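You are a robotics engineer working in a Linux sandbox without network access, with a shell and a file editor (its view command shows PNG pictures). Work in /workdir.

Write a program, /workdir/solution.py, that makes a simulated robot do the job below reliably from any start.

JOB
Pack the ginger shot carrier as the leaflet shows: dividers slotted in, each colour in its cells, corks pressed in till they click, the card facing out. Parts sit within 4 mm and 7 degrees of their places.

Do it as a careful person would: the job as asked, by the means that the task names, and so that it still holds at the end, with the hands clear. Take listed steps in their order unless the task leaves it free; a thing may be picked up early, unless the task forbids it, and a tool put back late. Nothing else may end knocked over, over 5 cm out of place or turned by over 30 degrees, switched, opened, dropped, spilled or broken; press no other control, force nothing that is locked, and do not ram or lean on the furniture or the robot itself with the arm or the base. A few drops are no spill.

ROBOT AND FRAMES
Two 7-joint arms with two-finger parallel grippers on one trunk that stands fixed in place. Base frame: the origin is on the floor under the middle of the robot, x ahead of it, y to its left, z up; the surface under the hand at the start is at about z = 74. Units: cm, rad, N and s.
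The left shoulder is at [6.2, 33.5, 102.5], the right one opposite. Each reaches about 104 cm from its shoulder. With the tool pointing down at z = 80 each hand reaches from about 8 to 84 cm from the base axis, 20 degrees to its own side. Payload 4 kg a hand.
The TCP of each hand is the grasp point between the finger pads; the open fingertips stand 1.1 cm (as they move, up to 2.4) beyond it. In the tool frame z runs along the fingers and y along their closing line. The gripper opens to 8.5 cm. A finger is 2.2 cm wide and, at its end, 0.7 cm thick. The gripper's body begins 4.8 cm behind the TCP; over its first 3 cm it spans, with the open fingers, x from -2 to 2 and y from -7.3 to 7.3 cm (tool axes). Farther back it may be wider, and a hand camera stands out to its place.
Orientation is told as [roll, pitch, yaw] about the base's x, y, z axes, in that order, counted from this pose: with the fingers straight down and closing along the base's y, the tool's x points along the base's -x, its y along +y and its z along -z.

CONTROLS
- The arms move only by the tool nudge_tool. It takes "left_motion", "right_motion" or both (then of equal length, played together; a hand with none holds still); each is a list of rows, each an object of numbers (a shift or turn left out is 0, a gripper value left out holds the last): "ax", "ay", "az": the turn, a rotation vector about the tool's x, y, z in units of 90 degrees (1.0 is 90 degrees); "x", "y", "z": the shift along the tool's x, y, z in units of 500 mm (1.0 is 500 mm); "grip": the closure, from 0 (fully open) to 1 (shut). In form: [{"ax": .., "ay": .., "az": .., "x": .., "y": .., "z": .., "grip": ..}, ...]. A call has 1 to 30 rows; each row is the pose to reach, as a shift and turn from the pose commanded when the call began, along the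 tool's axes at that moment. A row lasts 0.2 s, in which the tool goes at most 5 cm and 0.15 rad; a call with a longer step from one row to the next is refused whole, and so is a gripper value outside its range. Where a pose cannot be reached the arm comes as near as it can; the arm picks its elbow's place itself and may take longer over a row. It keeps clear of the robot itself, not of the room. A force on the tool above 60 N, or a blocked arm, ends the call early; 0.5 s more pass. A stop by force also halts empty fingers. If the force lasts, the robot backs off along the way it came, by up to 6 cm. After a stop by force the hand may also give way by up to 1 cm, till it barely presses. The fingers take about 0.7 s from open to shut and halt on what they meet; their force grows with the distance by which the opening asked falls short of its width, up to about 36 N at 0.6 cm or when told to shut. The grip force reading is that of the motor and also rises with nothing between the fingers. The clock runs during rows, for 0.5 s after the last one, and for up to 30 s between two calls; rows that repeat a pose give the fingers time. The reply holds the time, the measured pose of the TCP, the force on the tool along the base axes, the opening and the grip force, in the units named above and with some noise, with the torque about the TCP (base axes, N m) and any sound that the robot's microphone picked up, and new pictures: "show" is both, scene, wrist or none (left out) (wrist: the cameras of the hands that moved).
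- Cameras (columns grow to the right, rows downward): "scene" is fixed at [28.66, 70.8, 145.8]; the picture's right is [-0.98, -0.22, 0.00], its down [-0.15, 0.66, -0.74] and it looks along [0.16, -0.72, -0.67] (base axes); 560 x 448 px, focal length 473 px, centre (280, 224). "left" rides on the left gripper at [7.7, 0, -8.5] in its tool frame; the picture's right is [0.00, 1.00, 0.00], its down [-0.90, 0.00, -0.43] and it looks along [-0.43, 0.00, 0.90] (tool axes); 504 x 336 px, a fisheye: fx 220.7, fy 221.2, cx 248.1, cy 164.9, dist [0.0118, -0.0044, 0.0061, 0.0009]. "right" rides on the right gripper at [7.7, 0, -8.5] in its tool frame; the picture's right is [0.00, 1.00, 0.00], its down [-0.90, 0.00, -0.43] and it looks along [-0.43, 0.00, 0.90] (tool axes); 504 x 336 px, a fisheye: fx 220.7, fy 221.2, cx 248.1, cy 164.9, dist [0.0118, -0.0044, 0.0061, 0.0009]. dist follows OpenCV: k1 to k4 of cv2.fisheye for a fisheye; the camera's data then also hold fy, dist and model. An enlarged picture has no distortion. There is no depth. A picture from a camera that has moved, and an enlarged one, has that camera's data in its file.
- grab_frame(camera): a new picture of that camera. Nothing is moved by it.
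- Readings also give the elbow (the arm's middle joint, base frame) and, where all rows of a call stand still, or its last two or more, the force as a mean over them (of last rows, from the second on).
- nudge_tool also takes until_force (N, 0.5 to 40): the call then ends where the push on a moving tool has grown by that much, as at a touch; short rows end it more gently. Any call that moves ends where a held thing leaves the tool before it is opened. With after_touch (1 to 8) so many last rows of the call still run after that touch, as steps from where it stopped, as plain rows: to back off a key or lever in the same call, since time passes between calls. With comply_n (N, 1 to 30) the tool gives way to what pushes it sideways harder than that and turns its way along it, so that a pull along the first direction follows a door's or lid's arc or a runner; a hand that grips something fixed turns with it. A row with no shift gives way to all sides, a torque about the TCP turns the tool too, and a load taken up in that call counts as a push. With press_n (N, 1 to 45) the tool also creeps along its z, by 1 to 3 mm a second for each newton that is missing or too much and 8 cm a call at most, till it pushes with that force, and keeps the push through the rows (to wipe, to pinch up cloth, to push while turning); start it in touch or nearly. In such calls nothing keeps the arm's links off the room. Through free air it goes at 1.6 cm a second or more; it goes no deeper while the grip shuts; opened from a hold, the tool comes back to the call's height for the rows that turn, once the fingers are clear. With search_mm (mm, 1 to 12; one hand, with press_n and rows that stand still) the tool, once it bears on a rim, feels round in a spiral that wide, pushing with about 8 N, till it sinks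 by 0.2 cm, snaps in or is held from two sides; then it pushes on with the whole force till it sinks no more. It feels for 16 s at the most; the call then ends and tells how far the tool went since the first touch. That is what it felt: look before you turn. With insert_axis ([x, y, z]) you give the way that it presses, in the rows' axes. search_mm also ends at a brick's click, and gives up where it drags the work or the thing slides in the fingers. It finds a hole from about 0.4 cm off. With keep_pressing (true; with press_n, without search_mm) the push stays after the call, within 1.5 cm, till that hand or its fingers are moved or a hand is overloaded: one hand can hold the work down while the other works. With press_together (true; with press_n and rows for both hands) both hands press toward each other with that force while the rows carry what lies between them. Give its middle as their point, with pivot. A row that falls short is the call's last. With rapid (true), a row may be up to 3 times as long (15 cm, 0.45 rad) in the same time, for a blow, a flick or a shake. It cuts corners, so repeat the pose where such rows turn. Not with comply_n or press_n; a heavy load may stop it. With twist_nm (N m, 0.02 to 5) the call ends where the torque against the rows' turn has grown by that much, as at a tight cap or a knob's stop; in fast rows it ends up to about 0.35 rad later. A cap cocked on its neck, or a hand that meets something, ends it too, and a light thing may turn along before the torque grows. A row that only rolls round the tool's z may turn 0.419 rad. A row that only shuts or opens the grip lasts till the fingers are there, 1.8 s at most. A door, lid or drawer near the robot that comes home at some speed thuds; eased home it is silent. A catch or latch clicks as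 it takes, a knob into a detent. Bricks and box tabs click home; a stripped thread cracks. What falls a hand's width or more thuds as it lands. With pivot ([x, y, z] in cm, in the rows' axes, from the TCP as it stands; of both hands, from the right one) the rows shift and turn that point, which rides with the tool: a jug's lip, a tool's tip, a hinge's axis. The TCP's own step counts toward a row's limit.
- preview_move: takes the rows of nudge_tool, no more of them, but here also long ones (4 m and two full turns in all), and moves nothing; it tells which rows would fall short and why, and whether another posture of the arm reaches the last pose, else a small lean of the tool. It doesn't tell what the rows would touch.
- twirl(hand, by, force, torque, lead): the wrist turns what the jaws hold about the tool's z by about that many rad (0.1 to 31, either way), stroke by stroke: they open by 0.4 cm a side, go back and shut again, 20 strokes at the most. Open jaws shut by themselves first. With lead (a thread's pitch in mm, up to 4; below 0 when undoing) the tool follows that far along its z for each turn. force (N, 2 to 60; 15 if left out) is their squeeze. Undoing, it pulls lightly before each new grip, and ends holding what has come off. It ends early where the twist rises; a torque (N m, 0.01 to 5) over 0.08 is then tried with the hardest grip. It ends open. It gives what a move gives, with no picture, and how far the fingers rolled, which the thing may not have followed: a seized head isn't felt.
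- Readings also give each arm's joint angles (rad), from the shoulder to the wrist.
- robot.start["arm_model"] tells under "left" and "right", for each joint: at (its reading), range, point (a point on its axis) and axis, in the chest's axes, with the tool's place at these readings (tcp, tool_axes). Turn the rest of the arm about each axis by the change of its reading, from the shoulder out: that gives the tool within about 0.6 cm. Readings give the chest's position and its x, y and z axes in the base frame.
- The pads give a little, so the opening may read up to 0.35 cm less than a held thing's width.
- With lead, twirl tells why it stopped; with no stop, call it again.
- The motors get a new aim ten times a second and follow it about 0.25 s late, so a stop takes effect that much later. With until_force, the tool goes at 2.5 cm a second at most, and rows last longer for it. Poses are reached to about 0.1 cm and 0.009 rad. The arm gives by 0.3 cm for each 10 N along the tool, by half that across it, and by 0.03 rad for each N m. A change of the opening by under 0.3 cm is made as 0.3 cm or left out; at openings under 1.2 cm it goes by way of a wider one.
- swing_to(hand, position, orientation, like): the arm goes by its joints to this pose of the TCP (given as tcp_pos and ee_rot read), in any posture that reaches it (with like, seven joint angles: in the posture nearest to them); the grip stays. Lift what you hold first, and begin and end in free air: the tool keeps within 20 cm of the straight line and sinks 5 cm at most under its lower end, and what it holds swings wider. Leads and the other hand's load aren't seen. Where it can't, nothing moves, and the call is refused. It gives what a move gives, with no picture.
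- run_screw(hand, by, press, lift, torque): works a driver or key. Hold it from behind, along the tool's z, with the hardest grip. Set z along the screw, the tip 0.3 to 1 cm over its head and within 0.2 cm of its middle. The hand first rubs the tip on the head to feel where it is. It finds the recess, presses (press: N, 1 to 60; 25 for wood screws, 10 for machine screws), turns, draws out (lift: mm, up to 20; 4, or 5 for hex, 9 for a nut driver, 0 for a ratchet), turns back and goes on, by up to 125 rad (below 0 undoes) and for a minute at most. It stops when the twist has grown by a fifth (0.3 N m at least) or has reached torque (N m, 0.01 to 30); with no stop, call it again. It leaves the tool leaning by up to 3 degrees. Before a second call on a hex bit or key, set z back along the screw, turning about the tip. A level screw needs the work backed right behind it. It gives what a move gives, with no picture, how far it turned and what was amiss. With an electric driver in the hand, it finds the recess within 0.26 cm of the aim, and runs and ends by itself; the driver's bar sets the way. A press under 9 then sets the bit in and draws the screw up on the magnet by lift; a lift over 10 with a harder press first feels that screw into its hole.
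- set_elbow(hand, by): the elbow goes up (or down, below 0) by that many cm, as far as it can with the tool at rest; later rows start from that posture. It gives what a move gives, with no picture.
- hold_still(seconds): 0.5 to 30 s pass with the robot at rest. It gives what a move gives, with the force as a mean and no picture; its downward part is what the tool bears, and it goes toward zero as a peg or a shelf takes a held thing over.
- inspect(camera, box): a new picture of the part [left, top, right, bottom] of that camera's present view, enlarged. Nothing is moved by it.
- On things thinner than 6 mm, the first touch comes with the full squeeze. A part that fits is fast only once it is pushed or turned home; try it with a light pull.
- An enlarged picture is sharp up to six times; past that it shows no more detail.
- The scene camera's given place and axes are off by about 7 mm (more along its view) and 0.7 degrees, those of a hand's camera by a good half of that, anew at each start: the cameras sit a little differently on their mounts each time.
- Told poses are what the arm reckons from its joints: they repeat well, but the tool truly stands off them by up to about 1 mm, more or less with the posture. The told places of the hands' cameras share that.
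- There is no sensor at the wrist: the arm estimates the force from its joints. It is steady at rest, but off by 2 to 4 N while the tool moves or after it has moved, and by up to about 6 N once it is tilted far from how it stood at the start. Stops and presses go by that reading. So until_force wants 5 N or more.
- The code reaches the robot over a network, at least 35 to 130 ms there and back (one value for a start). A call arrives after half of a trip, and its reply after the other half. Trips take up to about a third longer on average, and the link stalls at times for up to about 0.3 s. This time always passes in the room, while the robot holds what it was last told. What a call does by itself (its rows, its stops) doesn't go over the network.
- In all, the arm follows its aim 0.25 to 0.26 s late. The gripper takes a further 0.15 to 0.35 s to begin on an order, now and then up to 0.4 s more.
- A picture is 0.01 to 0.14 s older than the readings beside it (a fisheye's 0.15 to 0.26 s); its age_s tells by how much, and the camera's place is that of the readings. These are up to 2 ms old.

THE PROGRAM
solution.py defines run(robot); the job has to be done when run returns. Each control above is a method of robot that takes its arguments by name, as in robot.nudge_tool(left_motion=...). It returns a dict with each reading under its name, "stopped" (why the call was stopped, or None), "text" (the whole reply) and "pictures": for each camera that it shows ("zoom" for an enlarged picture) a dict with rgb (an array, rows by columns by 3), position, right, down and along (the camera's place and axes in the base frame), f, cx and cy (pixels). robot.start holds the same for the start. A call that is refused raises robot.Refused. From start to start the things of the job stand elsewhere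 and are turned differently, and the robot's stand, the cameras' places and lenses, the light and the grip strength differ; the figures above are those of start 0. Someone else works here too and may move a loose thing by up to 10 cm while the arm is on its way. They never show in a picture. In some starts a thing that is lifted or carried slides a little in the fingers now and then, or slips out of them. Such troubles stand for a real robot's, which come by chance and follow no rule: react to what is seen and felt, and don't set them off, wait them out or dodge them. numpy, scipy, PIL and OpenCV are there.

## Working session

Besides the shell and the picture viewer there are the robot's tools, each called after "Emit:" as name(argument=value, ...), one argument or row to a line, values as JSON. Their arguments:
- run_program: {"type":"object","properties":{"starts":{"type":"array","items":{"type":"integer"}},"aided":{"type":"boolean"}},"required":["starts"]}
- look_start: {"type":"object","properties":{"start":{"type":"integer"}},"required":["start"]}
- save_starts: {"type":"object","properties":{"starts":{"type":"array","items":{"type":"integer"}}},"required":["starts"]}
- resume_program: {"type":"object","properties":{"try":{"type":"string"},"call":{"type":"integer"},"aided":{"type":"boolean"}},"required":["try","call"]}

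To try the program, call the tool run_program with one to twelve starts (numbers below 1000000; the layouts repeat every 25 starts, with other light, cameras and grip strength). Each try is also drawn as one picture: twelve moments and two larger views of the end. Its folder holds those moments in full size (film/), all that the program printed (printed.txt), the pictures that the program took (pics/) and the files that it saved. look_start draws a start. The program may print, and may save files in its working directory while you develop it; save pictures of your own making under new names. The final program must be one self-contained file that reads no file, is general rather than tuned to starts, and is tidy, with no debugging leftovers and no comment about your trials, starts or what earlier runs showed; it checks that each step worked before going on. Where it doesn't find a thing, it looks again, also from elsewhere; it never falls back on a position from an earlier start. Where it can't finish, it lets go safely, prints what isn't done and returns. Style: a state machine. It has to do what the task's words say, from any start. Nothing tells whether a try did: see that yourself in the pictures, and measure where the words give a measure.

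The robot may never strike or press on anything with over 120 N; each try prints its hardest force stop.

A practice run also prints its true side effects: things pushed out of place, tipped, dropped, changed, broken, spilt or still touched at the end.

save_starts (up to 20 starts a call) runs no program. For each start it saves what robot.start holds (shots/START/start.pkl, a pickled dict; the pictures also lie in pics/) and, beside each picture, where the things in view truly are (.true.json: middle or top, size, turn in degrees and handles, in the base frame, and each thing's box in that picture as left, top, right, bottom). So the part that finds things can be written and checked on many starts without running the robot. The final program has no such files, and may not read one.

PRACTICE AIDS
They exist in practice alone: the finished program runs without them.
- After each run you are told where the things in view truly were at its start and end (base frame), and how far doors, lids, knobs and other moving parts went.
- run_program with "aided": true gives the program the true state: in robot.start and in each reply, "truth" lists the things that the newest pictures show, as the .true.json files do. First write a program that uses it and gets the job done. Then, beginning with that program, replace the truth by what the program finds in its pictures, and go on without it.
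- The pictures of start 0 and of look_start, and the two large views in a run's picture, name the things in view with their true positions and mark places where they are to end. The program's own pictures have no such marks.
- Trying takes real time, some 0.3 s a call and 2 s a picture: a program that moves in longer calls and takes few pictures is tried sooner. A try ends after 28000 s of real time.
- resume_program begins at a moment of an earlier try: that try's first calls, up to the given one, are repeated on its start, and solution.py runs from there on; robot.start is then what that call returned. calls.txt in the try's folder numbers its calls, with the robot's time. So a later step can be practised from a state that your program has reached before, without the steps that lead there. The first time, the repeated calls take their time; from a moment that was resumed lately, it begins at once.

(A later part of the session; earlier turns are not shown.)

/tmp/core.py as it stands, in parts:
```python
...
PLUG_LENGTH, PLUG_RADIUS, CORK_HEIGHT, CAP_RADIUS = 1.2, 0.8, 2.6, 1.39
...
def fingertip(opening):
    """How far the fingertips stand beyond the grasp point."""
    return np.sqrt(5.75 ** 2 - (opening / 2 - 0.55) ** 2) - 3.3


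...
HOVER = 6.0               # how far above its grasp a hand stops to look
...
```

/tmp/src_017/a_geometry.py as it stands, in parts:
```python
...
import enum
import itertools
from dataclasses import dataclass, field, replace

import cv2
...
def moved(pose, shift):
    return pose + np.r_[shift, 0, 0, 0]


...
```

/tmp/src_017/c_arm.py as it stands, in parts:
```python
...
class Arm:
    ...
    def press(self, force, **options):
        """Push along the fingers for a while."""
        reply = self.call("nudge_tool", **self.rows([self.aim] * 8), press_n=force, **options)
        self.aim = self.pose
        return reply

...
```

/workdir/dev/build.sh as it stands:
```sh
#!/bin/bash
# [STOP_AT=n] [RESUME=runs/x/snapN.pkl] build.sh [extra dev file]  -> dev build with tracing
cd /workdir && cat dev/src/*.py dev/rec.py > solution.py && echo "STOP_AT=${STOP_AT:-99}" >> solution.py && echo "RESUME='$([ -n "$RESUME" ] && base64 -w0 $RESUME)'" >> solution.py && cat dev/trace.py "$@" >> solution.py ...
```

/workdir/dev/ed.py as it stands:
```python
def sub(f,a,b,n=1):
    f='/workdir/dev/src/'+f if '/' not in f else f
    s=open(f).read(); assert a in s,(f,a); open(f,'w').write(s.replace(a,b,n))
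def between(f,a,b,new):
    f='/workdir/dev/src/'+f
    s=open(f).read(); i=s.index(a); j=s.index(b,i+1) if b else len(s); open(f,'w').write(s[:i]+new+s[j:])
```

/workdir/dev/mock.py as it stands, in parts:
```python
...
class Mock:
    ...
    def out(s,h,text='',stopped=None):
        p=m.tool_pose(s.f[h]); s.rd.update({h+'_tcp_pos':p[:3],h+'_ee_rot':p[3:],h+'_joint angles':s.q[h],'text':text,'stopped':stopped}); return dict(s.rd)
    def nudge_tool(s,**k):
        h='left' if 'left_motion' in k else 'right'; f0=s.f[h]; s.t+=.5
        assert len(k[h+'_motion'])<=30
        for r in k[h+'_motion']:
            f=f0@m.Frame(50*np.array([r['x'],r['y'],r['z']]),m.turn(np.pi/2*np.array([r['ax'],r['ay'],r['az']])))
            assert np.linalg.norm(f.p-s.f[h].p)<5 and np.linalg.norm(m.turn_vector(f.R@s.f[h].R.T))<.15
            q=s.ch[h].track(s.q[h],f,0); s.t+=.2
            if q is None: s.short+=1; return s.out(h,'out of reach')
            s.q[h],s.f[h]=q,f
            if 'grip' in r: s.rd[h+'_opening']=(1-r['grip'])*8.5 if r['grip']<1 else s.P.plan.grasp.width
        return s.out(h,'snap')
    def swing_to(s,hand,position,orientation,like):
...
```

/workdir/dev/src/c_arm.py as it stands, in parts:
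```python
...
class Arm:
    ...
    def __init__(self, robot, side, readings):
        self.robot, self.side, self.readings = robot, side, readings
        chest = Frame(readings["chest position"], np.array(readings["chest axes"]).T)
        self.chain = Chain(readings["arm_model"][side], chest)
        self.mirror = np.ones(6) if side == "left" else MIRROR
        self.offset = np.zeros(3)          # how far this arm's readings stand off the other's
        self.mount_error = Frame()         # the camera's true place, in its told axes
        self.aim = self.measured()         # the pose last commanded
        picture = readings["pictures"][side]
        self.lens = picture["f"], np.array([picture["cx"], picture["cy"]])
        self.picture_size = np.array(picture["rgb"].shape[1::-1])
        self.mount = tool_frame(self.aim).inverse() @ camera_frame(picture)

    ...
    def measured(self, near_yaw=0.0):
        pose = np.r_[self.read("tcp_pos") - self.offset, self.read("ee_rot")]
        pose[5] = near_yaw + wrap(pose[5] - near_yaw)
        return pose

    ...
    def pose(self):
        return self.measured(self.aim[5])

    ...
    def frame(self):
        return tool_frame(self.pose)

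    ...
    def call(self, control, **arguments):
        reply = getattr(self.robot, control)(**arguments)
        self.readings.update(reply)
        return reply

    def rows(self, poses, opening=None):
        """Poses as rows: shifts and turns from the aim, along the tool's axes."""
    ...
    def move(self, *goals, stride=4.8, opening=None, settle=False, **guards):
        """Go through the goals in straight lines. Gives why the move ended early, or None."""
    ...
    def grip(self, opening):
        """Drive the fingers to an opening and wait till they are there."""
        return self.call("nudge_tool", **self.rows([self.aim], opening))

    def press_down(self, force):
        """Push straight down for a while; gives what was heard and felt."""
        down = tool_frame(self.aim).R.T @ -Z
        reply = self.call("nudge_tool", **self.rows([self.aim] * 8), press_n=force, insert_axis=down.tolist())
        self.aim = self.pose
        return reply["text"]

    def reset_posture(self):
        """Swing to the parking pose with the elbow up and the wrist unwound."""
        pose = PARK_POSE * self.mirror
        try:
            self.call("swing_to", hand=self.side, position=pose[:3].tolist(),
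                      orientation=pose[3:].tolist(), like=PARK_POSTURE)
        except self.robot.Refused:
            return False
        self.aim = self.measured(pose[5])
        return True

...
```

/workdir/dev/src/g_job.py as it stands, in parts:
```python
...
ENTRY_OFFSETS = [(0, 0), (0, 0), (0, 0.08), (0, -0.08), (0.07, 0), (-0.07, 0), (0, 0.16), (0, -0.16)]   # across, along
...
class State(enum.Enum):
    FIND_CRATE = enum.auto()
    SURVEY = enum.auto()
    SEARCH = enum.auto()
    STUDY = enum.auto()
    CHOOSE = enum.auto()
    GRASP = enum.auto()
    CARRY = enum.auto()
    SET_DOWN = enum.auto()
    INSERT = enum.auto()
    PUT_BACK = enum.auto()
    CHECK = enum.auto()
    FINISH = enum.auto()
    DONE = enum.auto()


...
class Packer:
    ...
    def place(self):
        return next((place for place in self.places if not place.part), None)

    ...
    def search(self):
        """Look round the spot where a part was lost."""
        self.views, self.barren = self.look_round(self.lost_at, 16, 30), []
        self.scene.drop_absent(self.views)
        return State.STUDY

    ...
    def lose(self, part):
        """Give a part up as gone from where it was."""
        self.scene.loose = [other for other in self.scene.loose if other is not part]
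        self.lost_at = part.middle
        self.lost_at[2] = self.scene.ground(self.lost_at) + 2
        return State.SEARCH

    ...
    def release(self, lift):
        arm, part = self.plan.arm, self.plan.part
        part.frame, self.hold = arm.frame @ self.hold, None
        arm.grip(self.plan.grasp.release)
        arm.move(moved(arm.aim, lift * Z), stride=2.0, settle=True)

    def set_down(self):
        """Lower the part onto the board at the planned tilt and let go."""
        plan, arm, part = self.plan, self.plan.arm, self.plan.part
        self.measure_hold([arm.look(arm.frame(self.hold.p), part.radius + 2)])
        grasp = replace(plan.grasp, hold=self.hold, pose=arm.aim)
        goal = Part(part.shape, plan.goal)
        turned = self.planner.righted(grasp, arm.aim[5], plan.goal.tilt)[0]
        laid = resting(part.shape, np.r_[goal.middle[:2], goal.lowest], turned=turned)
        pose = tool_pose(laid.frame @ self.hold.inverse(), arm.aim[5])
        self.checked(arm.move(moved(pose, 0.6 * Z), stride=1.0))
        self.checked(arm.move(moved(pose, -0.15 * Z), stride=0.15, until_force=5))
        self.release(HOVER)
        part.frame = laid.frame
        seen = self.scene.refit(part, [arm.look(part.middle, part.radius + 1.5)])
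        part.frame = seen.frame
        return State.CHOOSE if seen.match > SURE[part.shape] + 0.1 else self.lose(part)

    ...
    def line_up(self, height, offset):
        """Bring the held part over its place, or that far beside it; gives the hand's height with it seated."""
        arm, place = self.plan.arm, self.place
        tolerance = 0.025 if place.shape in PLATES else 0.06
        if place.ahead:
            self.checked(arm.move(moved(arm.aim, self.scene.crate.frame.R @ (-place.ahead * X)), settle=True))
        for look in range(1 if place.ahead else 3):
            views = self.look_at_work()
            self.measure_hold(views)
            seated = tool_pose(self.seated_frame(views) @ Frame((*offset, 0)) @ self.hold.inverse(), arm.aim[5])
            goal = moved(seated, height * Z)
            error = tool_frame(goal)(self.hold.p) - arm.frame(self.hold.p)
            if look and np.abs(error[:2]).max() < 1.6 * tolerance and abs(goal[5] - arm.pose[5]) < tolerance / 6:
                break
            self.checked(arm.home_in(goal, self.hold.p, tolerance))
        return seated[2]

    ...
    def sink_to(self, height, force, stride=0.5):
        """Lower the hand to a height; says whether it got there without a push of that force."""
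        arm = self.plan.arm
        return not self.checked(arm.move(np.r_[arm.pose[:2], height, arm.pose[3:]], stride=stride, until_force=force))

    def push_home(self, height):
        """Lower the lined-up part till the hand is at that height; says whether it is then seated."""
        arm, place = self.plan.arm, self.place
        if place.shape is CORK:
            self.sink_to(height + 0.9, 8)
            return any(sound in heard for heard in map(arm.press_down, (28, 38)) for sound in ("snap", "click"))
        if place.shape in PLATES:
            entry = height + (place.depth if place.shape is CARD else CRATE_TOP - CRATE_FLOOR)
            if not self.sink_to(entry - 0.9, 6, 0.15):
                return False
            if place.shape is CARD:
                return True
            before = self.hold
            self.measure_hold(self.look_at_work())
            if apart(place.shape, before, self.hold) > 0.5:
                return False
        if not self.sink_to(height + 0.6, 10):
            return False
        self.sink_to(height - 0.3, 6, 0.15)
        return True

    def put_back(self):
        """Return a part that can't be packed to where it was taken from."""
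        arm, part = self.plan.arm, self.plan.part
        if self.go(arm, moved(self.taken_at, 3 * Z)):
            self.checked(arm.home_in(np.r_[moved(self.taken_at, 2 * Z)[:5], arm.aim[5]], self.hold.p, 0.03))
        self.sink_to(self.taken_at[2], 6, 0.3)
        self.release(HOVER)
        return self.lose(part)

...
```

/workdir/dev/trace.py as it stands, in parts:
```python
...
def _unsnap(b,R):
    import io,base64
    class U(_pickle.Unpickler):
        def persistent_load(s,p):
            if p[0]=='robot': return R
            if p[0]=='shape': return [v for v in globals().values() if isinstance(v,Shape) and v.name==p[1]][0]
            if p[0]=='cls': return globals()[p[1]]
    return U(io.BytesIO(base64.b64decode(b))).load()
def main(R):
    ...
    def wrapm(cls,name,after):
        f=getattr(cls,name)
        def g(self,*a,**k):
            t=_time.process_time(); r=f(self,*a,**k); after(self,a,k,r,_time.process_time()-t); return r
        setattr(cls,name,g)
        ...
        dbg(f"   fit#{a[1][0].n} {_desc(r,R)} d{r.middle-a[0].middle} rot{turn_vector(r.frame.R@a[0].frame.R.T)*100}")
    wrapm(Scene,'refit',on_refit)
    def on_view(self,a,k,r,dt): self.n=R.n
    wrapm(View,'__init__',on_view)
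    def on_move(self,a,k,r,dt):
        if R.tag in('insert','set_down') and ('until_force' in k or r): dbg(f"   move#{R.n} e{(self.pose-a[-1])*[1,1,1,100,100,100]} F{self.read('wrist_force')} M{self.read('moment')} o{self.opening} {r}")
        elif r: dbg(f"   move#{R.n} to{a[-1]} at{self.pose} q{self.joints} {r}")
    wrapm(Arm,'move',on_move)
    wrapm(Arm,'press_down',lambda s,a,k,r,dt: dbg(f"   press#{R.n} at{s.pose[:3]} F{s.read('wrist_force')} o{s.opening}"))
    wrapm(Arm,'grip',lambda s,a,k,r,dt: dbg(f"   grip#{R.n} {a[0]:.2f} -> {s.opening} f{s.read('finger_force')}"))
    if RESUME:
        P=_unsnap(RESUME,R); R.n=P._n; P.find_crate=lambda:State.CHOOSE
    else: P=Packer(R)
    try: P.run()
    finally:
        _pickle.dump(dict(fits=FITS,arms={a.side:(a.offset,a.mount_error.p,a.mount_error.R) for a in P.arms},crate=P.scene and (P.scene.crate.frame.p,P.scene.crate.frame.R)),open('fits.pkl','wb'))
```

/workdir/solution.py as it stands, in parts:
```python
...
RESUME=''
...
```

```bash
cd /workdir/dev && grep -n "^==" ../runs/019_start4/log.txt | cut -c1-170 | awk 'NR<=150' | grep -v "grasp->CARRY\|carry->INSERT\|insert->CHECK\|check->CHOOSE"
```

```text
1:== find_crate->SURVEY #37 t54 cpu1.8 [47.99  6.   74.87] 0.0001 m0.81 off[-0.07  0.   -0.  ]
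2:== survey->STUDY #68 t76 cpu1.8 
3:== study->STUDY #75 t97 cpu16.3 [ 48.09 -19.24  78.46]
4:== study->STUDY #81 t113 cpu5.0 [ 39.9  -27.74  78.33]
5:== study->STUDY #88 t128 cpu5.1 [37.49 17.67 78.4 ]
6:== study->STUDY #97 t142 cpu6.3 [70.59 40.18 75.79]
7:== study->CHOOSE #97 t142 cpu0.0 sh(53,25|0.64) sh(53,39|0.68) ha(62,32|0.63) ca(62,6|0.57) tu(54,-34|0.56) be(49,27|0.57) co(56,-13|0.82) co(38,1|0.72) co(41,-9|0.71) 
8:== choose->GRASP #97 t142 cpu0.1 [0] left shor[52.97 24.96 77.97] T0.0 m0.64 grasp[52.98 23.46 81.31  0.    0.    1.58] o2.1 packs=True goal[47.99  3.45 75.47] T0.00 ya
26:== choose->GRASP #133 t193 cpu0.1 [1] left shor[52.95 38.94 77.97] T0.0 m0.68 grasp[52.95 38.94 81.31  0.    0.    1.57] o2.1 packs=True goal[47.97  8.55 75.47] T0.00 
44:== choose->GRASP #161 t230 cpu0.0 [2] left hand[62.02 31.96 81.09] T0.0 m0.63 grasp[62.01 30.46 87.56  0.    0.    1.56] o2.1 packs=True goal[48.03  6.   75.47] T0.00 
63:== choose->GRASP #192 t272 cpu0.1 [3] left ging[37.49 17.68 79.57] T0.0 m0.60 grasp[37.49 17.68 84.98  0.    0.    0.  ] o4.1 packs=True goal[50.52 11.08 75.47] T0.00 
80:== choose->GRASP #209 t298 cpu1.1 [4] left ging[72.77 40.28 75.86] T90.7 m0.62 grasp[72.39 40.27 77.26  0.   -0.01  3.18] o5.4 packs=False goal[37.61 41.86 76.82] T1.5
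85:== carry->SET_DOWN #217 t314 cpu0.0 
91:== set_down->CHOOSE #223 t319 cpu0.1 
92:== choose->GRASP #223 t319 cpu0.4 [4] left ging[42.2  42.   76.82] T90.0 m0.62 grasp[42.78 42.02 77.8   0.   -0.79  3.18] o5.4 packs=False goal[40.99 42.   74.92] T0.0
97:== carry->SET_DOWN #232 t336 cpu0.0 
103:== set_down->CHOOSE #238 t341 cpu0.1 
104:== choose->GRASP #238 t341 cpu0.1 [4] left ging[40.99 42.12 79.53] T0.4 m0.62 grasp[40.97 42.1  84.94  0.    0.    2.09] o4.1 packs=True goal[45.44 11.1  75.47] T0.01
121:== choose->GRASP #256 t368 cpu0.1 [5] right turm[ 48.11 -19.27  79.53] T0.0 m0.54 grasp[ 48.12 -19.28  84.94   0.     0.    -1.57] o4.1 packs=True goal[50.57  5.99 75
138:== choose->GRASP #276 t401 cpu0.4 [6] right turm[ 54.27 -34.27  79.64] T0.0 m0.56 grasp[ 54.27 -34.27  85.05   0.     0.    -3.14] o4.1 packs=True goal[45.48  5.96 75
155:== choose->GRASP #294 t431 cpu0.1 [7] left beet[48.5  26.84 79.57] T0.0 m0.57 grasp[48.5  26.84 84.97  0.    0.    1.57] o4.1 packs=True goal[50.56  0.88 75.47] T0.00
171:== choose->GRASP #312 t461 cpu0.1 [8] right beet[ 39.92 -27.74  79.6 ] T0.0 m0.50 grasp[ 39.92 -27.74  85.     0.     0.    -1.57] o4.1 packs=True goal[45.47  0.92 75
188:== choose->GRASP #331 t494 cpu0.1 [9] right cork[37.96  0.89 76.21] T0.0 m0.72 grasp[37.96  0.89 78.55  0.    0.    0.  ] o4.4 packs=True goal[50.56 11.11 83.47] T0.0
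252:== insert->PUT_BACK #414 t610 cpu2.0 
254:== put_back->SEARCH #423 t628 cpu0.4 
255:== search->STUDY #430 t634 cpu0.2 
256:== study->CHOOSE #430 t634 cpu0.3 ca(62,6|0.57) co(56,-13|0.82) co(41,-9|0.80) co(58,-19|0.81) co(50,-25|0.83) co(68,-21|0.78) co(38,1|0.78)
257:== choose->GRASP #430 t634 cpu0.1 [9] right cork[38.12  0.81 76.18] T0.0 m0.78 grasp[38.12  0.81 78.52  0.    0.    0.  ] o4.4 packs=True goal[50.56 11.11 83.47] T0.0
275:== choose->GRASP #448 t663 cpu0.2 [10] right cork[40.86 -9.01 76.27] T0.0 m0.80 grasp[40.86 -9.01 78.61  0.    0.   -3.14] o4.4 packs=True goal[45.46 11.1  83.47] T0.
294:== choose->GRASP #474 t704 cpu0.1 [11] right cork[ 56.49 -12.7   76.25] T0.0 m0.82 grasp[ 56.49 -12.7   78.59   0.     0.    -1.57] o4.4 packs=True goal[50.57  6.01 8
312:== choose->GRASP #498 t744 cpu0.2 [12] right cork[ 58.26 -19.36  76.26] T0.0 m0.81 grasp[ 58.26 -19.36  78.6    0.     0.    -3.14] o4.4 packs=True goal[45.47  6.   8
330:== choose->GRASP #523 t780 cpu0.1 [13] right cork[ 50.16 -24.82  76.37] T0.0 m0.83 grasp[ 50.16 -24.82  78.71   0.     0.     0.  ] o4.4 packs=True goal[50.58  0.91 8
394:== insert->PUT_BACK #604 t894 cpu1.7 
396:== put_back->SEARCH #613 t911 cpu0.1 
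397:== search->STUDY #620 t917 cpu0.1 
398:== study->STUDY #628 t928 cpu3.8 [ 53.37 -27.65  76.33]
399:== study->CHOOSE #628 t928 cpu0.0 ca(62,6|0.57) co(68,-21|0.75) co(53,-28|0.81 T90)
400:== choose->GRASP #628 t928 cpu0.1 [13] right cork[ 67.91 -20.72  75.17] T0.0 m0.75 grasp[ 67.91 -20.72  77.51   0.     0.    -0.  ] o4.4 packs=True goal[50.58  0.91 8
474:== insert->PUT_BACK #736 t1071 cpu2.3 
476:== put_back->SEARCH #748 t1093 cpu0.2 
477:== search->STUDY #757 t1116 cpu0.4 
478:== study->STUDY #767 t1143 cpu5.2 [ 73.33 -20.06  74.65]
479:== study->CHOOSE #767 t1143 cpu0.0 ca(62,6|0.57) co(53,-28|0.66 T90) co(73,-20|0.65 T180)
480:== choose->GRASP #767 t1143 cpu0.4 [13] right cork[ 53.03 -26.89  76.37] T89.8 m0.66 grasp[ 53.84 -28.52  77.6    0.     0.78  -1.11] o4.4 packs=False goal[ 48.99 -28
485:== carry->SET_DOWN #776 t1163 cpu0.0 
490:== set_down->CHOOSE #782 t1168 cpu0.1 
491:== choose->GRASP #782 t1168 cpu0.1 [13] right cork[ 48.95 -27.87  76.22] T0.3 m0.66 grasp[ 48.96 -27.87  78.56   0.     0.    -1.05] o4.4 packs=True goal[50.58  0.91 
568:== insert->PUT_BACK #890 t1307 cpu2.4 
570:== put_back->SEARCH #906 t1335 cpu0.1 
571:== search->STUDY #913 t1342 cpu0.1 
572:== study->CHOOSE #913 t1342 cpu0.3 ca(62,6|0.57) co(73,-20|0.65 T180) co(49,-28|0.79)
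573:== choose->GRASP #913 t1342 cpu0.1 [13] right cork[ 48.96 -28.04  76.22] T0.0 m0.79 grasp[ 48.96 -28.04  78.56   0.     0.    -1.05] o4.4 packs=True goal[50.58  0.91 
649:== insert->PUT_BACK #1028 t1492 cpu2.5 
651:== put_back->SEARCH #1041 t1515 cpu0.1 
652:== search->STUDY #1048 t1522 cpu0.1 
653:== study->CHOOSE #1048 t1522 cpu0.2 ca(62,6|0.57) co(73,-20|0.65 T180) co(49,-28|0.79)
654:== choose->GRASP #1048 t1522 cpu0.1 [13] right cork[ 48.96 -28.02  76.21] T0.0 m0.79 grasp[ 48.96 -28.02  78.55   0.     0.    -1.05] o4.4 packs=True goal[50.58  0.91
730:== insert->PUT_BACK #1154 t1658 cpu2.1 
732:== put_back->SEARCH #1162 t1674 cpu0.1 
733:== search->STUDY #1169 t1680 cpu0.1 
734:== study->CHOOSE #1169 t1680 cpu0.3 ca(62,6|0.57) co(73,-20|0.65 T180) co(49,-28|0.74)
735:== choose->GRASP #1169 t1680 cpu0.1 [13] right cork[ 48.91 -27.99  76.21] T0.0 m0.74 grasp[ 48.91 -27.99  78.55   0.     0.    -1.05] o4.4 packs=True goal[50.58  0.91
809:== insert->PUT_BACK #1266 t1805 cpu2.1 
811:== put_back->SEARCH #1274 t1821 cpu0.1 
812:== search->STUDY #1281 t1827 cpu0.1 
813:== study->CHOOSE #1281 t1827 cpu0.3 ca(62,6|0.57) co(73,-20|0.65 T180) co(49,-28|0.81)
814:== choose->GRASP #1281 t1827 cpu0.1 [13] right cork[ 48.89 -27.99  76.17] T0.0 m0.81 grasp[ 48.89 -27.99  78.51   0.     0.    -1.05] o4.4 packs=True goal[50.58  0.91
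893:== insert->PUT_BACK #1406 t1993 cpu2.5 
895:== put_back->SEARCH #1415 t2010 cpu0.1 
896:== search->STUDY #1422 t2016 cpu0.1 
897:== study->CHOOSE #1422 t2016 cpu0.3 ca(62,6|0.57) co(73,-20|0.65 T180) co(49,-28|0.73)
898:== choose->GRASP #1422 t2016 cpu0.1 [13] right cork[ 48.77 -27.93  76.25] T0.0 m0.73 grasp[ 48.77 -27.93  78.58   0.     0.    -1.05] o4.4 packs=True goal[50.58  0.91
968:== insert->PUT_BACK #1511 t2136 cpu2.0 
970:== put_back->SEARCH #1525 t2161 cpu0.1 
971:== search->STUDY #1532 t2168 cpu0.1 
972:== study->CHOOSE #1532 t2168 cpu0.4 ca(62,6|0.57) co(73,-20|0.65 T180) co(49,-28|0.78)
973:== choose->GRASP #1532 t2168 cpu0.1 [13] right cork[ 48.78 -28.    76.27] T0.0 m0.78 grasp[ 48.78 -28.    78.61   0.     0.    -1.05] o4.4 packs=True goal[50.58  0.91
```

View /workdir/runs/019_start16/film.png

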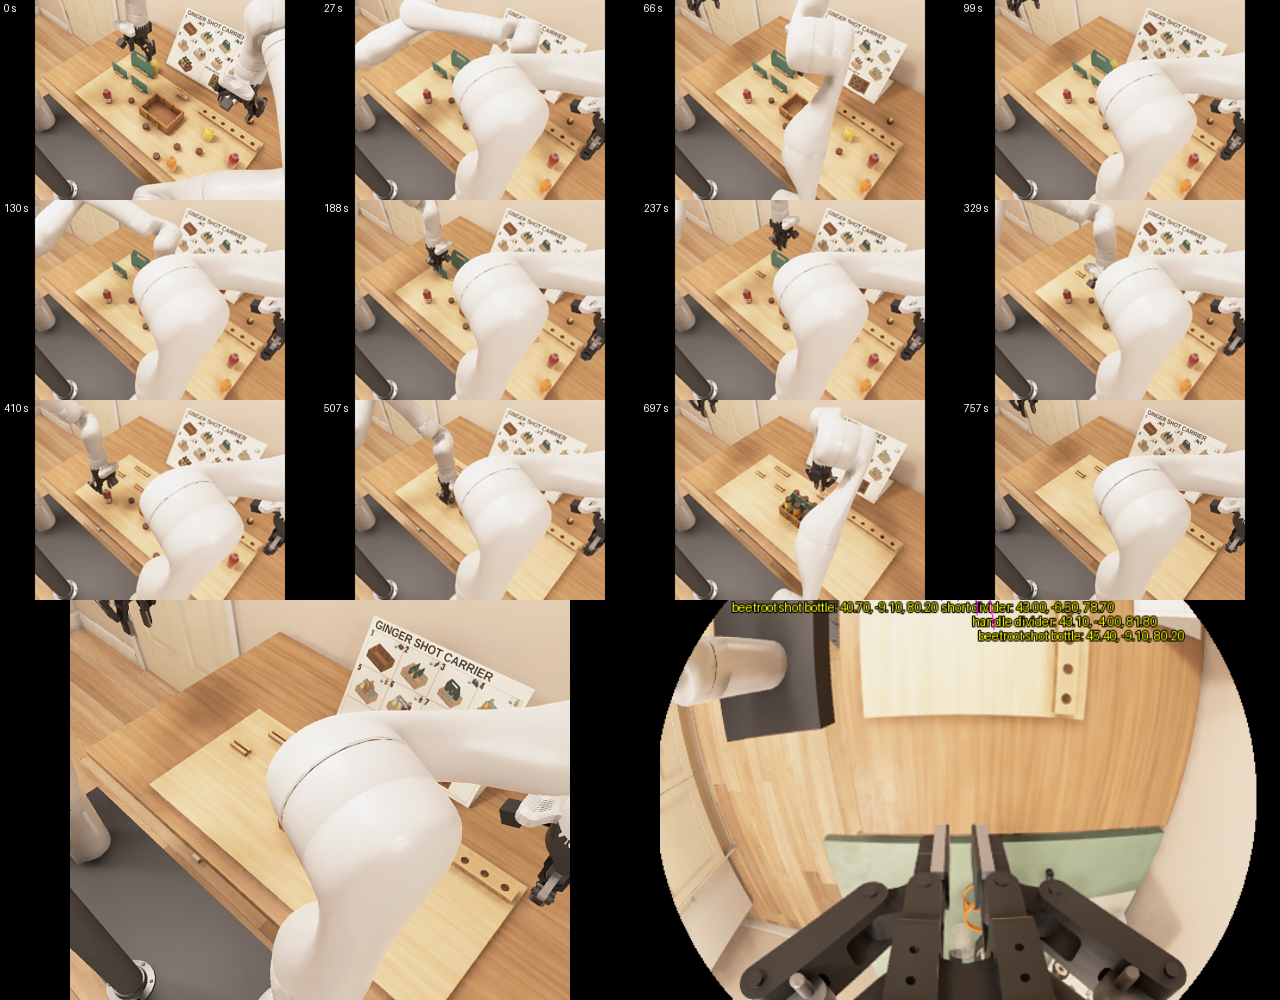

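```bash
cd /workdir/dev && sed -n '188,232p;257,274p' ../runs/019_start4/log.txt | cut -c1-190
```

```text
== choose->GRASP #331 t494 cpu0.1 [9] right cork[37.96  0.89 76.21] T0.0 m0.72 grasp[37.96  0.89 78.55  0.    0.    0.  ] o4.4 packs=True goal[50.56 11.11 83.47] T0.00 yaw-3.14
   fit#333 cork[38.    0.89 76.21] T0.0 m0.71 |err[ 0.   -0.01 -0.09] T0 d[ 0.04  0.   -0.  ] rot[ 0.    0.   -1.03]
   fit#335 cork[38.03  0.92 76.21] T0.0 m0.76 |err[ 0.03  0.02 -0.09] T0 d[ 0.03  0.02 -0.  ] rot[ 0.    0.   -1.41]
   grip#337 0.00 -> 2.8 f37.1
== grasp->CARRY #337 t502 cpu0.1 
== carry->INSERT #340 t511 cpu0.1 
   fit#341 cork[50.56 11.13 88.01] T0.8 m0.79 |err[ 0.06  0.03 -0.09] T0 d[-0.01 -0.02  0.03] rot[-0.05 -1.36  0.  ]
   fit#341 ging[50.46 11.17 80.08] T0.0 m0.59 |err[ 0.06 -0.03 -0.12] T0 d[-0.06 -0.01  0.01] rot[-0.01 -0.    0.  ]
   fit#343 cork[50.48 11.23 87.48] T0.3 m0.79 |err[ 0.08 -0.07 -0.12] T1 d[ 0.   -0.02  0.04] rot[-0.05 -1.4   0.  ]
   fit#343 ging[50.44 11.15 80.08] T0.0 m0.50 |err[ 0.04 -0.05 -0.12] T0 d[-0.08 -0.03  0.01] rot[-0.01 -0.01 -0.  ]
   move#344 e[ 0.03  0.01 -0.02  0.    0.    0.  ] F[ 0.2  1.5 -0.2] M[-0.26  0.11  0.07] o2.8 None
   press#345 at[50.71 11.32 85.85] F[-1.6 -2.3 15.6] o2.76
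   press#346 at[50.88 11.39 85.08] F[-5.3 -7.3 38.3] o2.68
   fit#348 cork[50.12 11.11 86.1 ] T1.7 m0.33 |err[ 0.12  0.01 -1.5 ] T2 d[-0.    0.03  0.79] rot[-0.01  0.84 -0.  ]
   fit#348 ging[50.24 11.22 80.08] T0.0 m0.55 |err[ 0.04 -0.08 -0.12] T0 d[-0.28  0.04  0.01] rot[-0.01 -0.02  0.  ]
   fit#354 cork[50.12 11.27 88.06] T1.5 m0.36 |err[ 0.02 -0.03 -1.64] T3 d[-0.09  0.01  0.68] rot[-0.01  0.53 -0.  ]
   fit#354 ging[50.22 11.24 80.08] T0.0 m0.52 |err[ 0.02 -0.06 -0.12] T0 d[-0.3   0.06  0.01] rot[-0.   -0.01 -0.  ]
   move#355 e[-0.05  0.05 -0.02  0.    0.    0.  ] F[ 0.8  0.2 -0.9] M[-0.07  0.18  0.  ] o2.68 None
   press#356 at[50.52 11.32 85.09] F[-1.6 -4.5 22.8] o2.68
   press#357 at[50.59 11.41 85.05] F[-3.7 -7.5 38.7] o2.68
   fit#359 cork[50.11 11.12 86.02] T0.9 m0.41 |err[ 0.21 -0.08 -1.48] T2 d[ 0.09 -0.01  0.84] rot[ 0.02 -3.78 -0.  ]
   fit#359 ging[50.29 11.07 80.07] T0.0 m0.30 |err[ 0.29 -0.03 -2.43] T2 d[-0.23 -0.11 -0.  ] rot[ 0. -0.  0.]
   fit#366 cork[50.22 10.98 88.26] T2.3 m0.30 |err[ 0.12 -0.02 -1.54] T2 d[-0.04 -0.01  0.77] rot[ 0.01  0.59 -0.  ]
   fit#366 ging[50.41 11.   80.08] T0.0 m0.52 |err[ 0.01 -0.1  -0.12] T0 d[-0.11 -0.18  0.01] rot[ 0. -0. -0.]
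   fit#369 cork[50.38 10.86 88.14] T1.2 m0.27 |err[ 0.18 -0.04 -1.66] T2 d[-0.02 -0.04  0.61] rot[0.03 0.23 0.  ]
   fit#369 ging[50.39 11.03 80.08] T0.0 m0.47 |err[-0.01 -0.07 -0.12] T0 d[-0.14 -0.15  0.01] rot[-0.01 -0.    0.  ]
   move#370 e[ 0.01  0.   -0.02  0.   -0.2   0.  ] F[1.3 0.  0.7] M[-0.02  0.1  -0.01] o2.68 None
   press#371 at[50.69 11.44 87.03] F[-0.2 -0.1 25.5] o2.68
   press#372 at[50.85 11.77 86.95] F[-1.8  2.3 40.5] o2.68
   fit#374 cork[49.96  9.99 85.72] T3.8 m0.28 |err[ 0.06 -0.11 -1.68] T5 d[-0.02 -0.01  0.62] rot[ 0.01 -0.74 -0.  ]
   fit#374 ging[50.43 10.96 80.08] T0.0 m0.57 |err[ 0.03 -0.04 -0.12] T0 d[-0.09 -0.22  0.01] rot[ 0.   -0.02  0.  ]
   fit#376 cork[50.42 10.99 88.28] T0.3 m0.31 |err[ 0.22 -0.11 -1.52] T1 d[ 0.04 -0.04  0.85] rot[ 0.01 -1.19 -0.  ]
   fit#376 ging[50.43 10.95 80.08] T0.0 m0.55 |err[ 0.03 -0.05 -0.12] T0 d[-0.1  -0.23  0.01] rot[ 0.01 -0.01 -0.  ]
   move#377 e[-0.07 -0.02 -0.09  0.   -0.1   0.  ] F[ 1.1  0.4 -0.2] M[-0.03  0.27  0.17] o2.68 None
   press#378 at[50.65 11.07 85.05] F[-2.3 -6.7 23.4] o2.68
   press#379 at[50.71 11.18 85.03] F[-4.1 -8.3 36.8] o2.68
   fit#381 cork[49.98 10.84 85.91] T1.2 m0.30 |err[ 0.08 -0.16 -1.69] T2 d[-0.07 -0.06  0.67] rot[ 0.03 -2.5   0.  ]
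   fit#381 ging[50.36 10.92 80.08] T0.0 m0.55 |err[ 0.06 -0.08 -0.12] T0 d[-0.16 -0.27  0.02] rot[ 0.01 -0.02 -0.  ]
   fit#384 cork[50.24 10.83 88.19] T0.8 m0.27 |err[ 0.14 -0.07 -1.61] T2 d[-0.04 -0.07  0.74] rot[ 0.03 -1.31  0.  ]
   fit#384 ging[50.34 10.91 80.08] T0.0 m0.47 |err[ 0.04 -0.09 -0.12] T0 d[-0.19 -0.28  0.01] rot[-0. -0.  0.]
   move#385 e[ 0.03 -0.06 -0.02  0.    0.    0.  ] F[ 0.3 -0.9  0.6] M[0.05 0.08 0.01] o2.68 None
   press#386 at[50.65 11.52 86.99] F[-0.6  1.1 26. ] o2.68
   press#387 at[50.81 11.77 86.91] F[ 1.7  2.7 35.6] o2.68
   fit#389 cork[49.73 10.01 85.67] T5.3 m0.34 |err[ 0.03 -0.09 -1.73] T5 d[-0.01 -0.01  0.63] rot[0.02 1.89 0.  ]
   fit#389 ging[50.37 10.9  80.08] T0.0 m0.48 |err[-0.03 -0.   -0.12] T0 d[-0.15 -0.28  0.01] rot[-0.01 -0.01  0.  ]
== choose->GRASP #430 t634 cpu0.1 [9] right cork[38.12  0.81 76.18] T0.0 m0.78 grasp[38.12  0.81 78.52  0.    0.    0.  ] o4.4 packs=True goal[50.56 11.11 83.47] T0.00 yaw-3.14
   fit#432 cork[38.17  0.85 76.18] T0.0 m0.72 |err[ 0.07 -0.05 -0.12] T0 d[ 0.05  0.04 -0.  ] rot[ 0.    0.   -0.55]
   fit#434 cork[38.17  0.87 76.18] T0.0 m0.78 |err[ 0.07 -0.03 -0.12] T0 d[-0.    0.03  0.  ] rot[ 0.   -0.   -0.81]
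   grip#436 0.00 -> 2.76 f36.6
== grasp->CARRY #436 t643 cpu0.1 
== carry->INSERT #439 t652 cpu0.1 
   fit#440 cork[50.57 11.07 88.05] T0.5 m0.80 |err[-0.03 -0.03 -0.15] T0 d[ 0.01 -0.02  0.06] rot[ 0.01 -1.1   0.  ]
   fit#440 ging[50.46 10.87 80.08] T0.0 m0.52 |err[-0.04 -0.03 -0.12] T0 d[-0.06 -0.31  0.01] rot[ 0.01 -0.01 -0.  ]
   fit#442 cork[50.45 10.91 87.52] T0.3 m0.79 |err[ 0.05 -0.09 -0.08] T1 d[ 0.01 -0.03  0.07] rot[ 0.   -1.22  0.01]
   fit#442 ging[50.46 10.84 80.08] T0.0 m0.48 |err[-0.04 -0.06 -0.12] T0 d[-0.06 -0.34  0.01] rot[-0.01 -0.   -0.  ]
   move#443 e[0.01 0.03 0.03 0.   0.   0.  ] F[1.5 0.5 0.6] M[-0.17  0.12 -0.04] o2.76 None
   press#444 at[50.7  11.03 86.19] F[-2.8 -3.2 20.8] o2.72
  #445 t659.6 ['heard: snap']
   press#445 at[50.78 11.01 85.04] F[-2.8 -5.4 37.5] o2.68
   grip#446 3.68 -> 3.68 f0.1
== insert->CHECK #447 t663 cpu0.2 
   fit#448 cork[50.53 10.91 84.86] T0.5 m0.80 |err[ 0.03  0.01 -0.04] T0 d[-0.3  -0.09  0.09] rot[-0.07 -0.9  -0.08]
== check->CHOOSE #448 t663 cpu0.1 
```

```bash
cd /workdir/dev && for r in 019_start16 019_start22 018_start12; do echo $r; grep -h -A0 "press#\|heard" ../runs/$r/log.txt | cut -c1-100 | head -24; done; grep -h "press#\|heard" ../runs/019_start4/log.txt | cut -c1-100 | sed -n '17,32p'
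```

```text
019_start16
  #312 t488.7 ['heard: snap']
   press#312 at[45.75  1.3  86.1 ] F[-3.6 -1.1 20.7] o2.75
--
  #330 t520.8 ['heard: snap']
   press#330 at[40.69  1.02 86.62] F[-2.   2.8 23.1] o2.72
--
  #347 t549.6 ['heard: snap']
   press#347 at[45.63 -3.93 86.38] F[-3.4 -1.3 20.3] o2.72
--
  #368 t583.3 ['heard: snap']
   press#368 at[40.79 -3.88 86.5 ] F[-1.7 -2.8 20.8] o2.72
--
  #385 t610.2 ['heard: snap']
   press#385 at[45.64 -9.01 86.43] F[-1.9 -1.4 19.4] o2.72
--
   press#431 at[40.8  -8.96 86.38] F[-2.3 -2.  20.8] o2.72
  #432 t686.5 ['heard: snap']
   press#432 at[40.85 -8.93 85.01] F[-2.8 -3.5 37.7] o2.68
019_start22
  #318 t452.5 ['heard: snap']
   press#318 at[55.67  6.18 86.32] F[-0.9 -1.3 20.6] o2.72
--
  #336 t480.4 ['heard: snap']
   press#336 at[50.81  6.15 86.35] F[ 0.8 -1.8 20.3] o2.72
--
  #358 t513.8 ['heard: snap']
   press#358 at[55.83  1.08 86.28] F[-1.2 -1.8 20.4] o2.72
--
  #376 t541.8 ['heard: snap']
   press#376 at[50.84  1.07 86.33] F[-1.1  0.2 20.9] o2.72
--
  #393 t568.0 ['heard: snap']
   press#393 at[55.89 -3.98 86.01] F[ 0.2 -0.6 20.2] o2.76
--
  #455 t657.2 ['heard: snap']
   press#455 at[50.71 -3.98 86.45] F[ 0.4 -0.4 21.9] o2.72
018_start12
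  #279 t406.4 ['heard: snap']
   press#279 at[50.66  1.12 86.53] F[-3.1 -3.2 24.2] o2.72
--
  #297 t433.4 ['heard: snap']
   press#297 at[45.72  1.08 86.53] F[-3.1 -4.1 23.8] o2.72
--
  #314 t460.2 ['heard: snap']
   press#314 at[50.66 -3.82 86.6 ] F[-5.  -2.6 24.1] o2.72
--
  #333 t489.8 ['heard: snap']
   press#333 at[45.56 -3.96 86.48] F[-3.2 -3.4 24.2] o2.72
--
  #351 t517.8 ['heard: snap']
   press#351 at[50.7  -9.03 86.56] F[-3.1 -3.3 21.2] o2.79
--
  #368 t544.0 ['heard: snap']
   press#368 at[45.6  -9.05 86.46] F[-2.6 -2.1 22.6] o2.75
   press#444 at[50.7  11.03 86.19] F[-2.8 -3.2 20.8] o2.72
  #445 t659.6 ['heard: snap']
   press#445 at[50.78 11.01 85.04] F[-2.8 -5.4 37.5] o2.68
   press#463 at[45.79 11.46 86.12] F[-0.9 -3.6 19.2] o2.72
  #464 t689.4 ['heard: snap']
   press#464 at[45.91 11.52 85.07] F[-1.1 -6.8 37.3] o2.68
   press#494 at[50.86  6.3  86.06] F[-1.5 -2.4 21.6] o2.72
  #495 t740.5 ['heard: snap']
   press#495 at[50.95  6.28 85.07] F[-3.9 -6.4 38.1] o2.68
  #513 t768.1 ['heard: snap']
   press#513 at[45.92  6.3  85.95] F[ 0.7 -2.1 18.9] o2.72
   press#538 at[50.92  1.19 86.41] F[-1.3 -3.6 20.8] o2.72
   press#539 at[51.09  1.22 85.06] F[-3.1 -4.7 37.2] o2.68
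   press#547 at[51.    0.99 85.14] F[ 2.5 -1.1 20.8] o2.68
   press#548 at[51.21  1.04 85.04] F[ 1.9 -3.6 37.8] o2.68
   press#557 at[51.43  0.89 85.21] F[ 1.3 -0.6 18.7] o2.68
```

```bash
cd /workdir/dev && python3 - <<'E'
from ed import *
sub('c_arm.py',"""        self.aim = self.measured()         # the pose last commanded
""","""        self.aim = self.measured()         # the pose last commanded
        self.clicked = False               # whether a click was heard since this was cleared
""")
sub('c_arm.py',"""        self.readings.update(reply)
        return reply
""","""        self.readings.update(reply)
        self.clicked |= bool(re.search("heard:.*(snap|click)", reply["text"]))
        return reply
""")
between('c_arm.py','    def press_down(','    def reset_posture','''    def press(self, force):
        """Push along the fingers for a while."""
        self.call("nudge_tool", **self.rows([self.aim] * 8), press_n=force)
        self.aim = self.pose

''')
sub('a_geometry.py',"import itertools\n","import itertools\nimport re\n")
sub('g_job.py',"    PUT_BACK = enum.auto()\n","    PRESS = enum.auto()\n    PUT_BACK = enum.auto()\n")
sub('g_job.py',"""        arm, place = self.plan.arm, self.place
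        for offset in ENTRY_OFFSETS:
""","""        arm, place = self.plan.arm, self.place
        arm.clicked = False
        for offset in ENTRY_OFFSETS:
""")
sub('g_job.py',"""                self.release(HOVER)
                return State.CHECK
""","""                self.release(HOVER)
                return State.PRESS if place.seat else State.CHECK
""")
sub('g_job.py',"""            self.sink_to(height + 0.9, 8)
            return any(sound in heard for heard in map(arm.press_down, (28, 38)) for sound in ("snap", "click"))
""","""            self.sink_to(height, 9, 0.2)
            return arm.pose[2] < height + 0.9
""")
sub('g_job.py',"""    def put_back(self):
""",'''    def press(self):
        """Press the cork till it clicks, with the shut fingertips: in a grip it would slide."""
        arm, cork = self.plan.arm, self.plan.part
        arm.grip(0)
        touch = np.r_[cork.frame(CORK_HEIGHT * Z) + fingertip(0) * Z, 0, 0, arm.aim[5]]
        above = moved(touch, HOVER * Z)
        arm.move(above, moved(touch, Z), settle=True)
        self.sink_to(touch[2] - 0.5, 6, 0.3)
        for force in (30, 36, 44):
            if not arm.clicked:
                arm.press(force)
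        arm.move(above, stride=2.0, settle=True)
        return State.CHECK if arm.clicked else self.lose(cork)

    def put_back(self):
''')
sub('/workdir/dev/trace.py',"wrapm(Arm,'press_down'","wrapm(Arm,'press'")
sub('/workdir/dev/trace.py',"R.tag in('insert','set_down')","R.tag in('insert','set_down','press')")
sub('/workdir/dev/trace.py',"P=_unsnap(RESUME,R);","P=_unsnap(RESUME,R); [a.__dict__.setdefault('clicked',False) for a in P.arms];")
sub('/workdir/dev/mock.py',"s.out(h,'snap')","s.out(h,'heard: snap')")
E
RESUME=runs/019_start4/snap331.pkl ./build.sh; sed -n '329,334p' ../runs/019_start4/calls.txt | cut -c1-150
```

```text
1766 solution.py
329 492.4 s nudge_tool
330 493.9 s nudge_tool
331 494.0 s inspect
332 495.9 s nudge_tool
333 496.0 s inspect
334 499.4 s nudge_tool
```

Emit:
resume_program(
  try="019_start4",
  call=331,
  aided=true,
)

```text
start 4: the program ran to its end; ended at 735 s after 149 calls; force stops 0; side effects: none; picture: runs/020_start4/film.png
truly, at the start (base frame, cm): short divider middle [53.0, 39.0, 78.1], turned -90.0 degrees; short divider middle [53.0, 25.0, 78.1], turned -90.0 degrees; handle divider middle [62.0, 32.0, 81.2], turned -90.0 degrees; ginger shot bottle middle [37.5, 17.7, 79.6], turned 53.0 degrees; ginger shot bottle middle [72.8, 40.3, 75.9], turned -88.0 degrees; turmeric shot bottle middle [48.1, -19.3, 79.6], turned 133.0 degrees; turmeric shot bottle middle [54.3, -34.3, 79.6], turned -166.0 degrees; beetroot shot bottle middle [48.5, 26.9, 79.6], turned 115.0 degrees; beetroot shot bottle middle [39.9, -27.8, 79.6], turned 178.0 degrees; label card middle [62.5, 6.0, 77.6], turned -90.0 degrees; cork stopper middle [38.0, 0.9, 76.3], turned -168.0 degrees; cork stopper middle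 [58.3, -19.4, 76.3], turned 175.0 degrees; cork stopper middle [50.2, -24.9, 76.3], turned 6.0 degrees; cork stopper middle [56.5, -12.7, 76.3], turned -55.0 degrees; cork stopper middle [40.9, -9.0, 76.3], turned 138.0 degrees; cork stopper middle [68.0, -20.7, 75.3], turned 87.0 degrees
truly, at the end (base frame, cm): short divider middle [48.1, 8.6, 78.7], turned 180.0 degrees; short divider middle [48.1, 3.5, 78.7], turned 0.0 degrees; handle divider middle [48.1, 6.1, 81.8], turned -90.0 degrees; ginger shot bottle middle [50.6, 11.3, 80.2], turned -127.0 degrees; ginger shot bottle middle [45.6, 11.2, 80.2], turned 171.0 degrees; turmeric shot bottle middle [50.6, 6.1, 80.2], turned 43.0 degrees; turmeric shot bottle middle [45.6, 6.1, 80.2], turned 15.0 degrees; beetroot shot bottle middle [50.5, 0.9, 80.2], turned -155.0 degrees; beetroot shot bottle middle [45.7, 0.9, 80.2], turned -92.0 degrees; label card middle [42.2, 6.2, 79.6], turned -90.0 degrees; cork stopper middle [50.6, 11.3, 84.9], turned 12.0 degrees; cork stopper middle [45.6, 6.1, 84.9], turned -5.0 degrees; cork stopper middle [50.5, 0.9, 84.9], turned -175.0 degrees; cork stopper middle [50.6, 6.1, 84.9], turned 126.0 degrees; cork stopper middle [45.6, 11.2, 84.9], turned -42.0 degrees; cork stopper middle [45.7, 0.9, 84.9], turned -94.0 degrees
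The carrier is packed.
```

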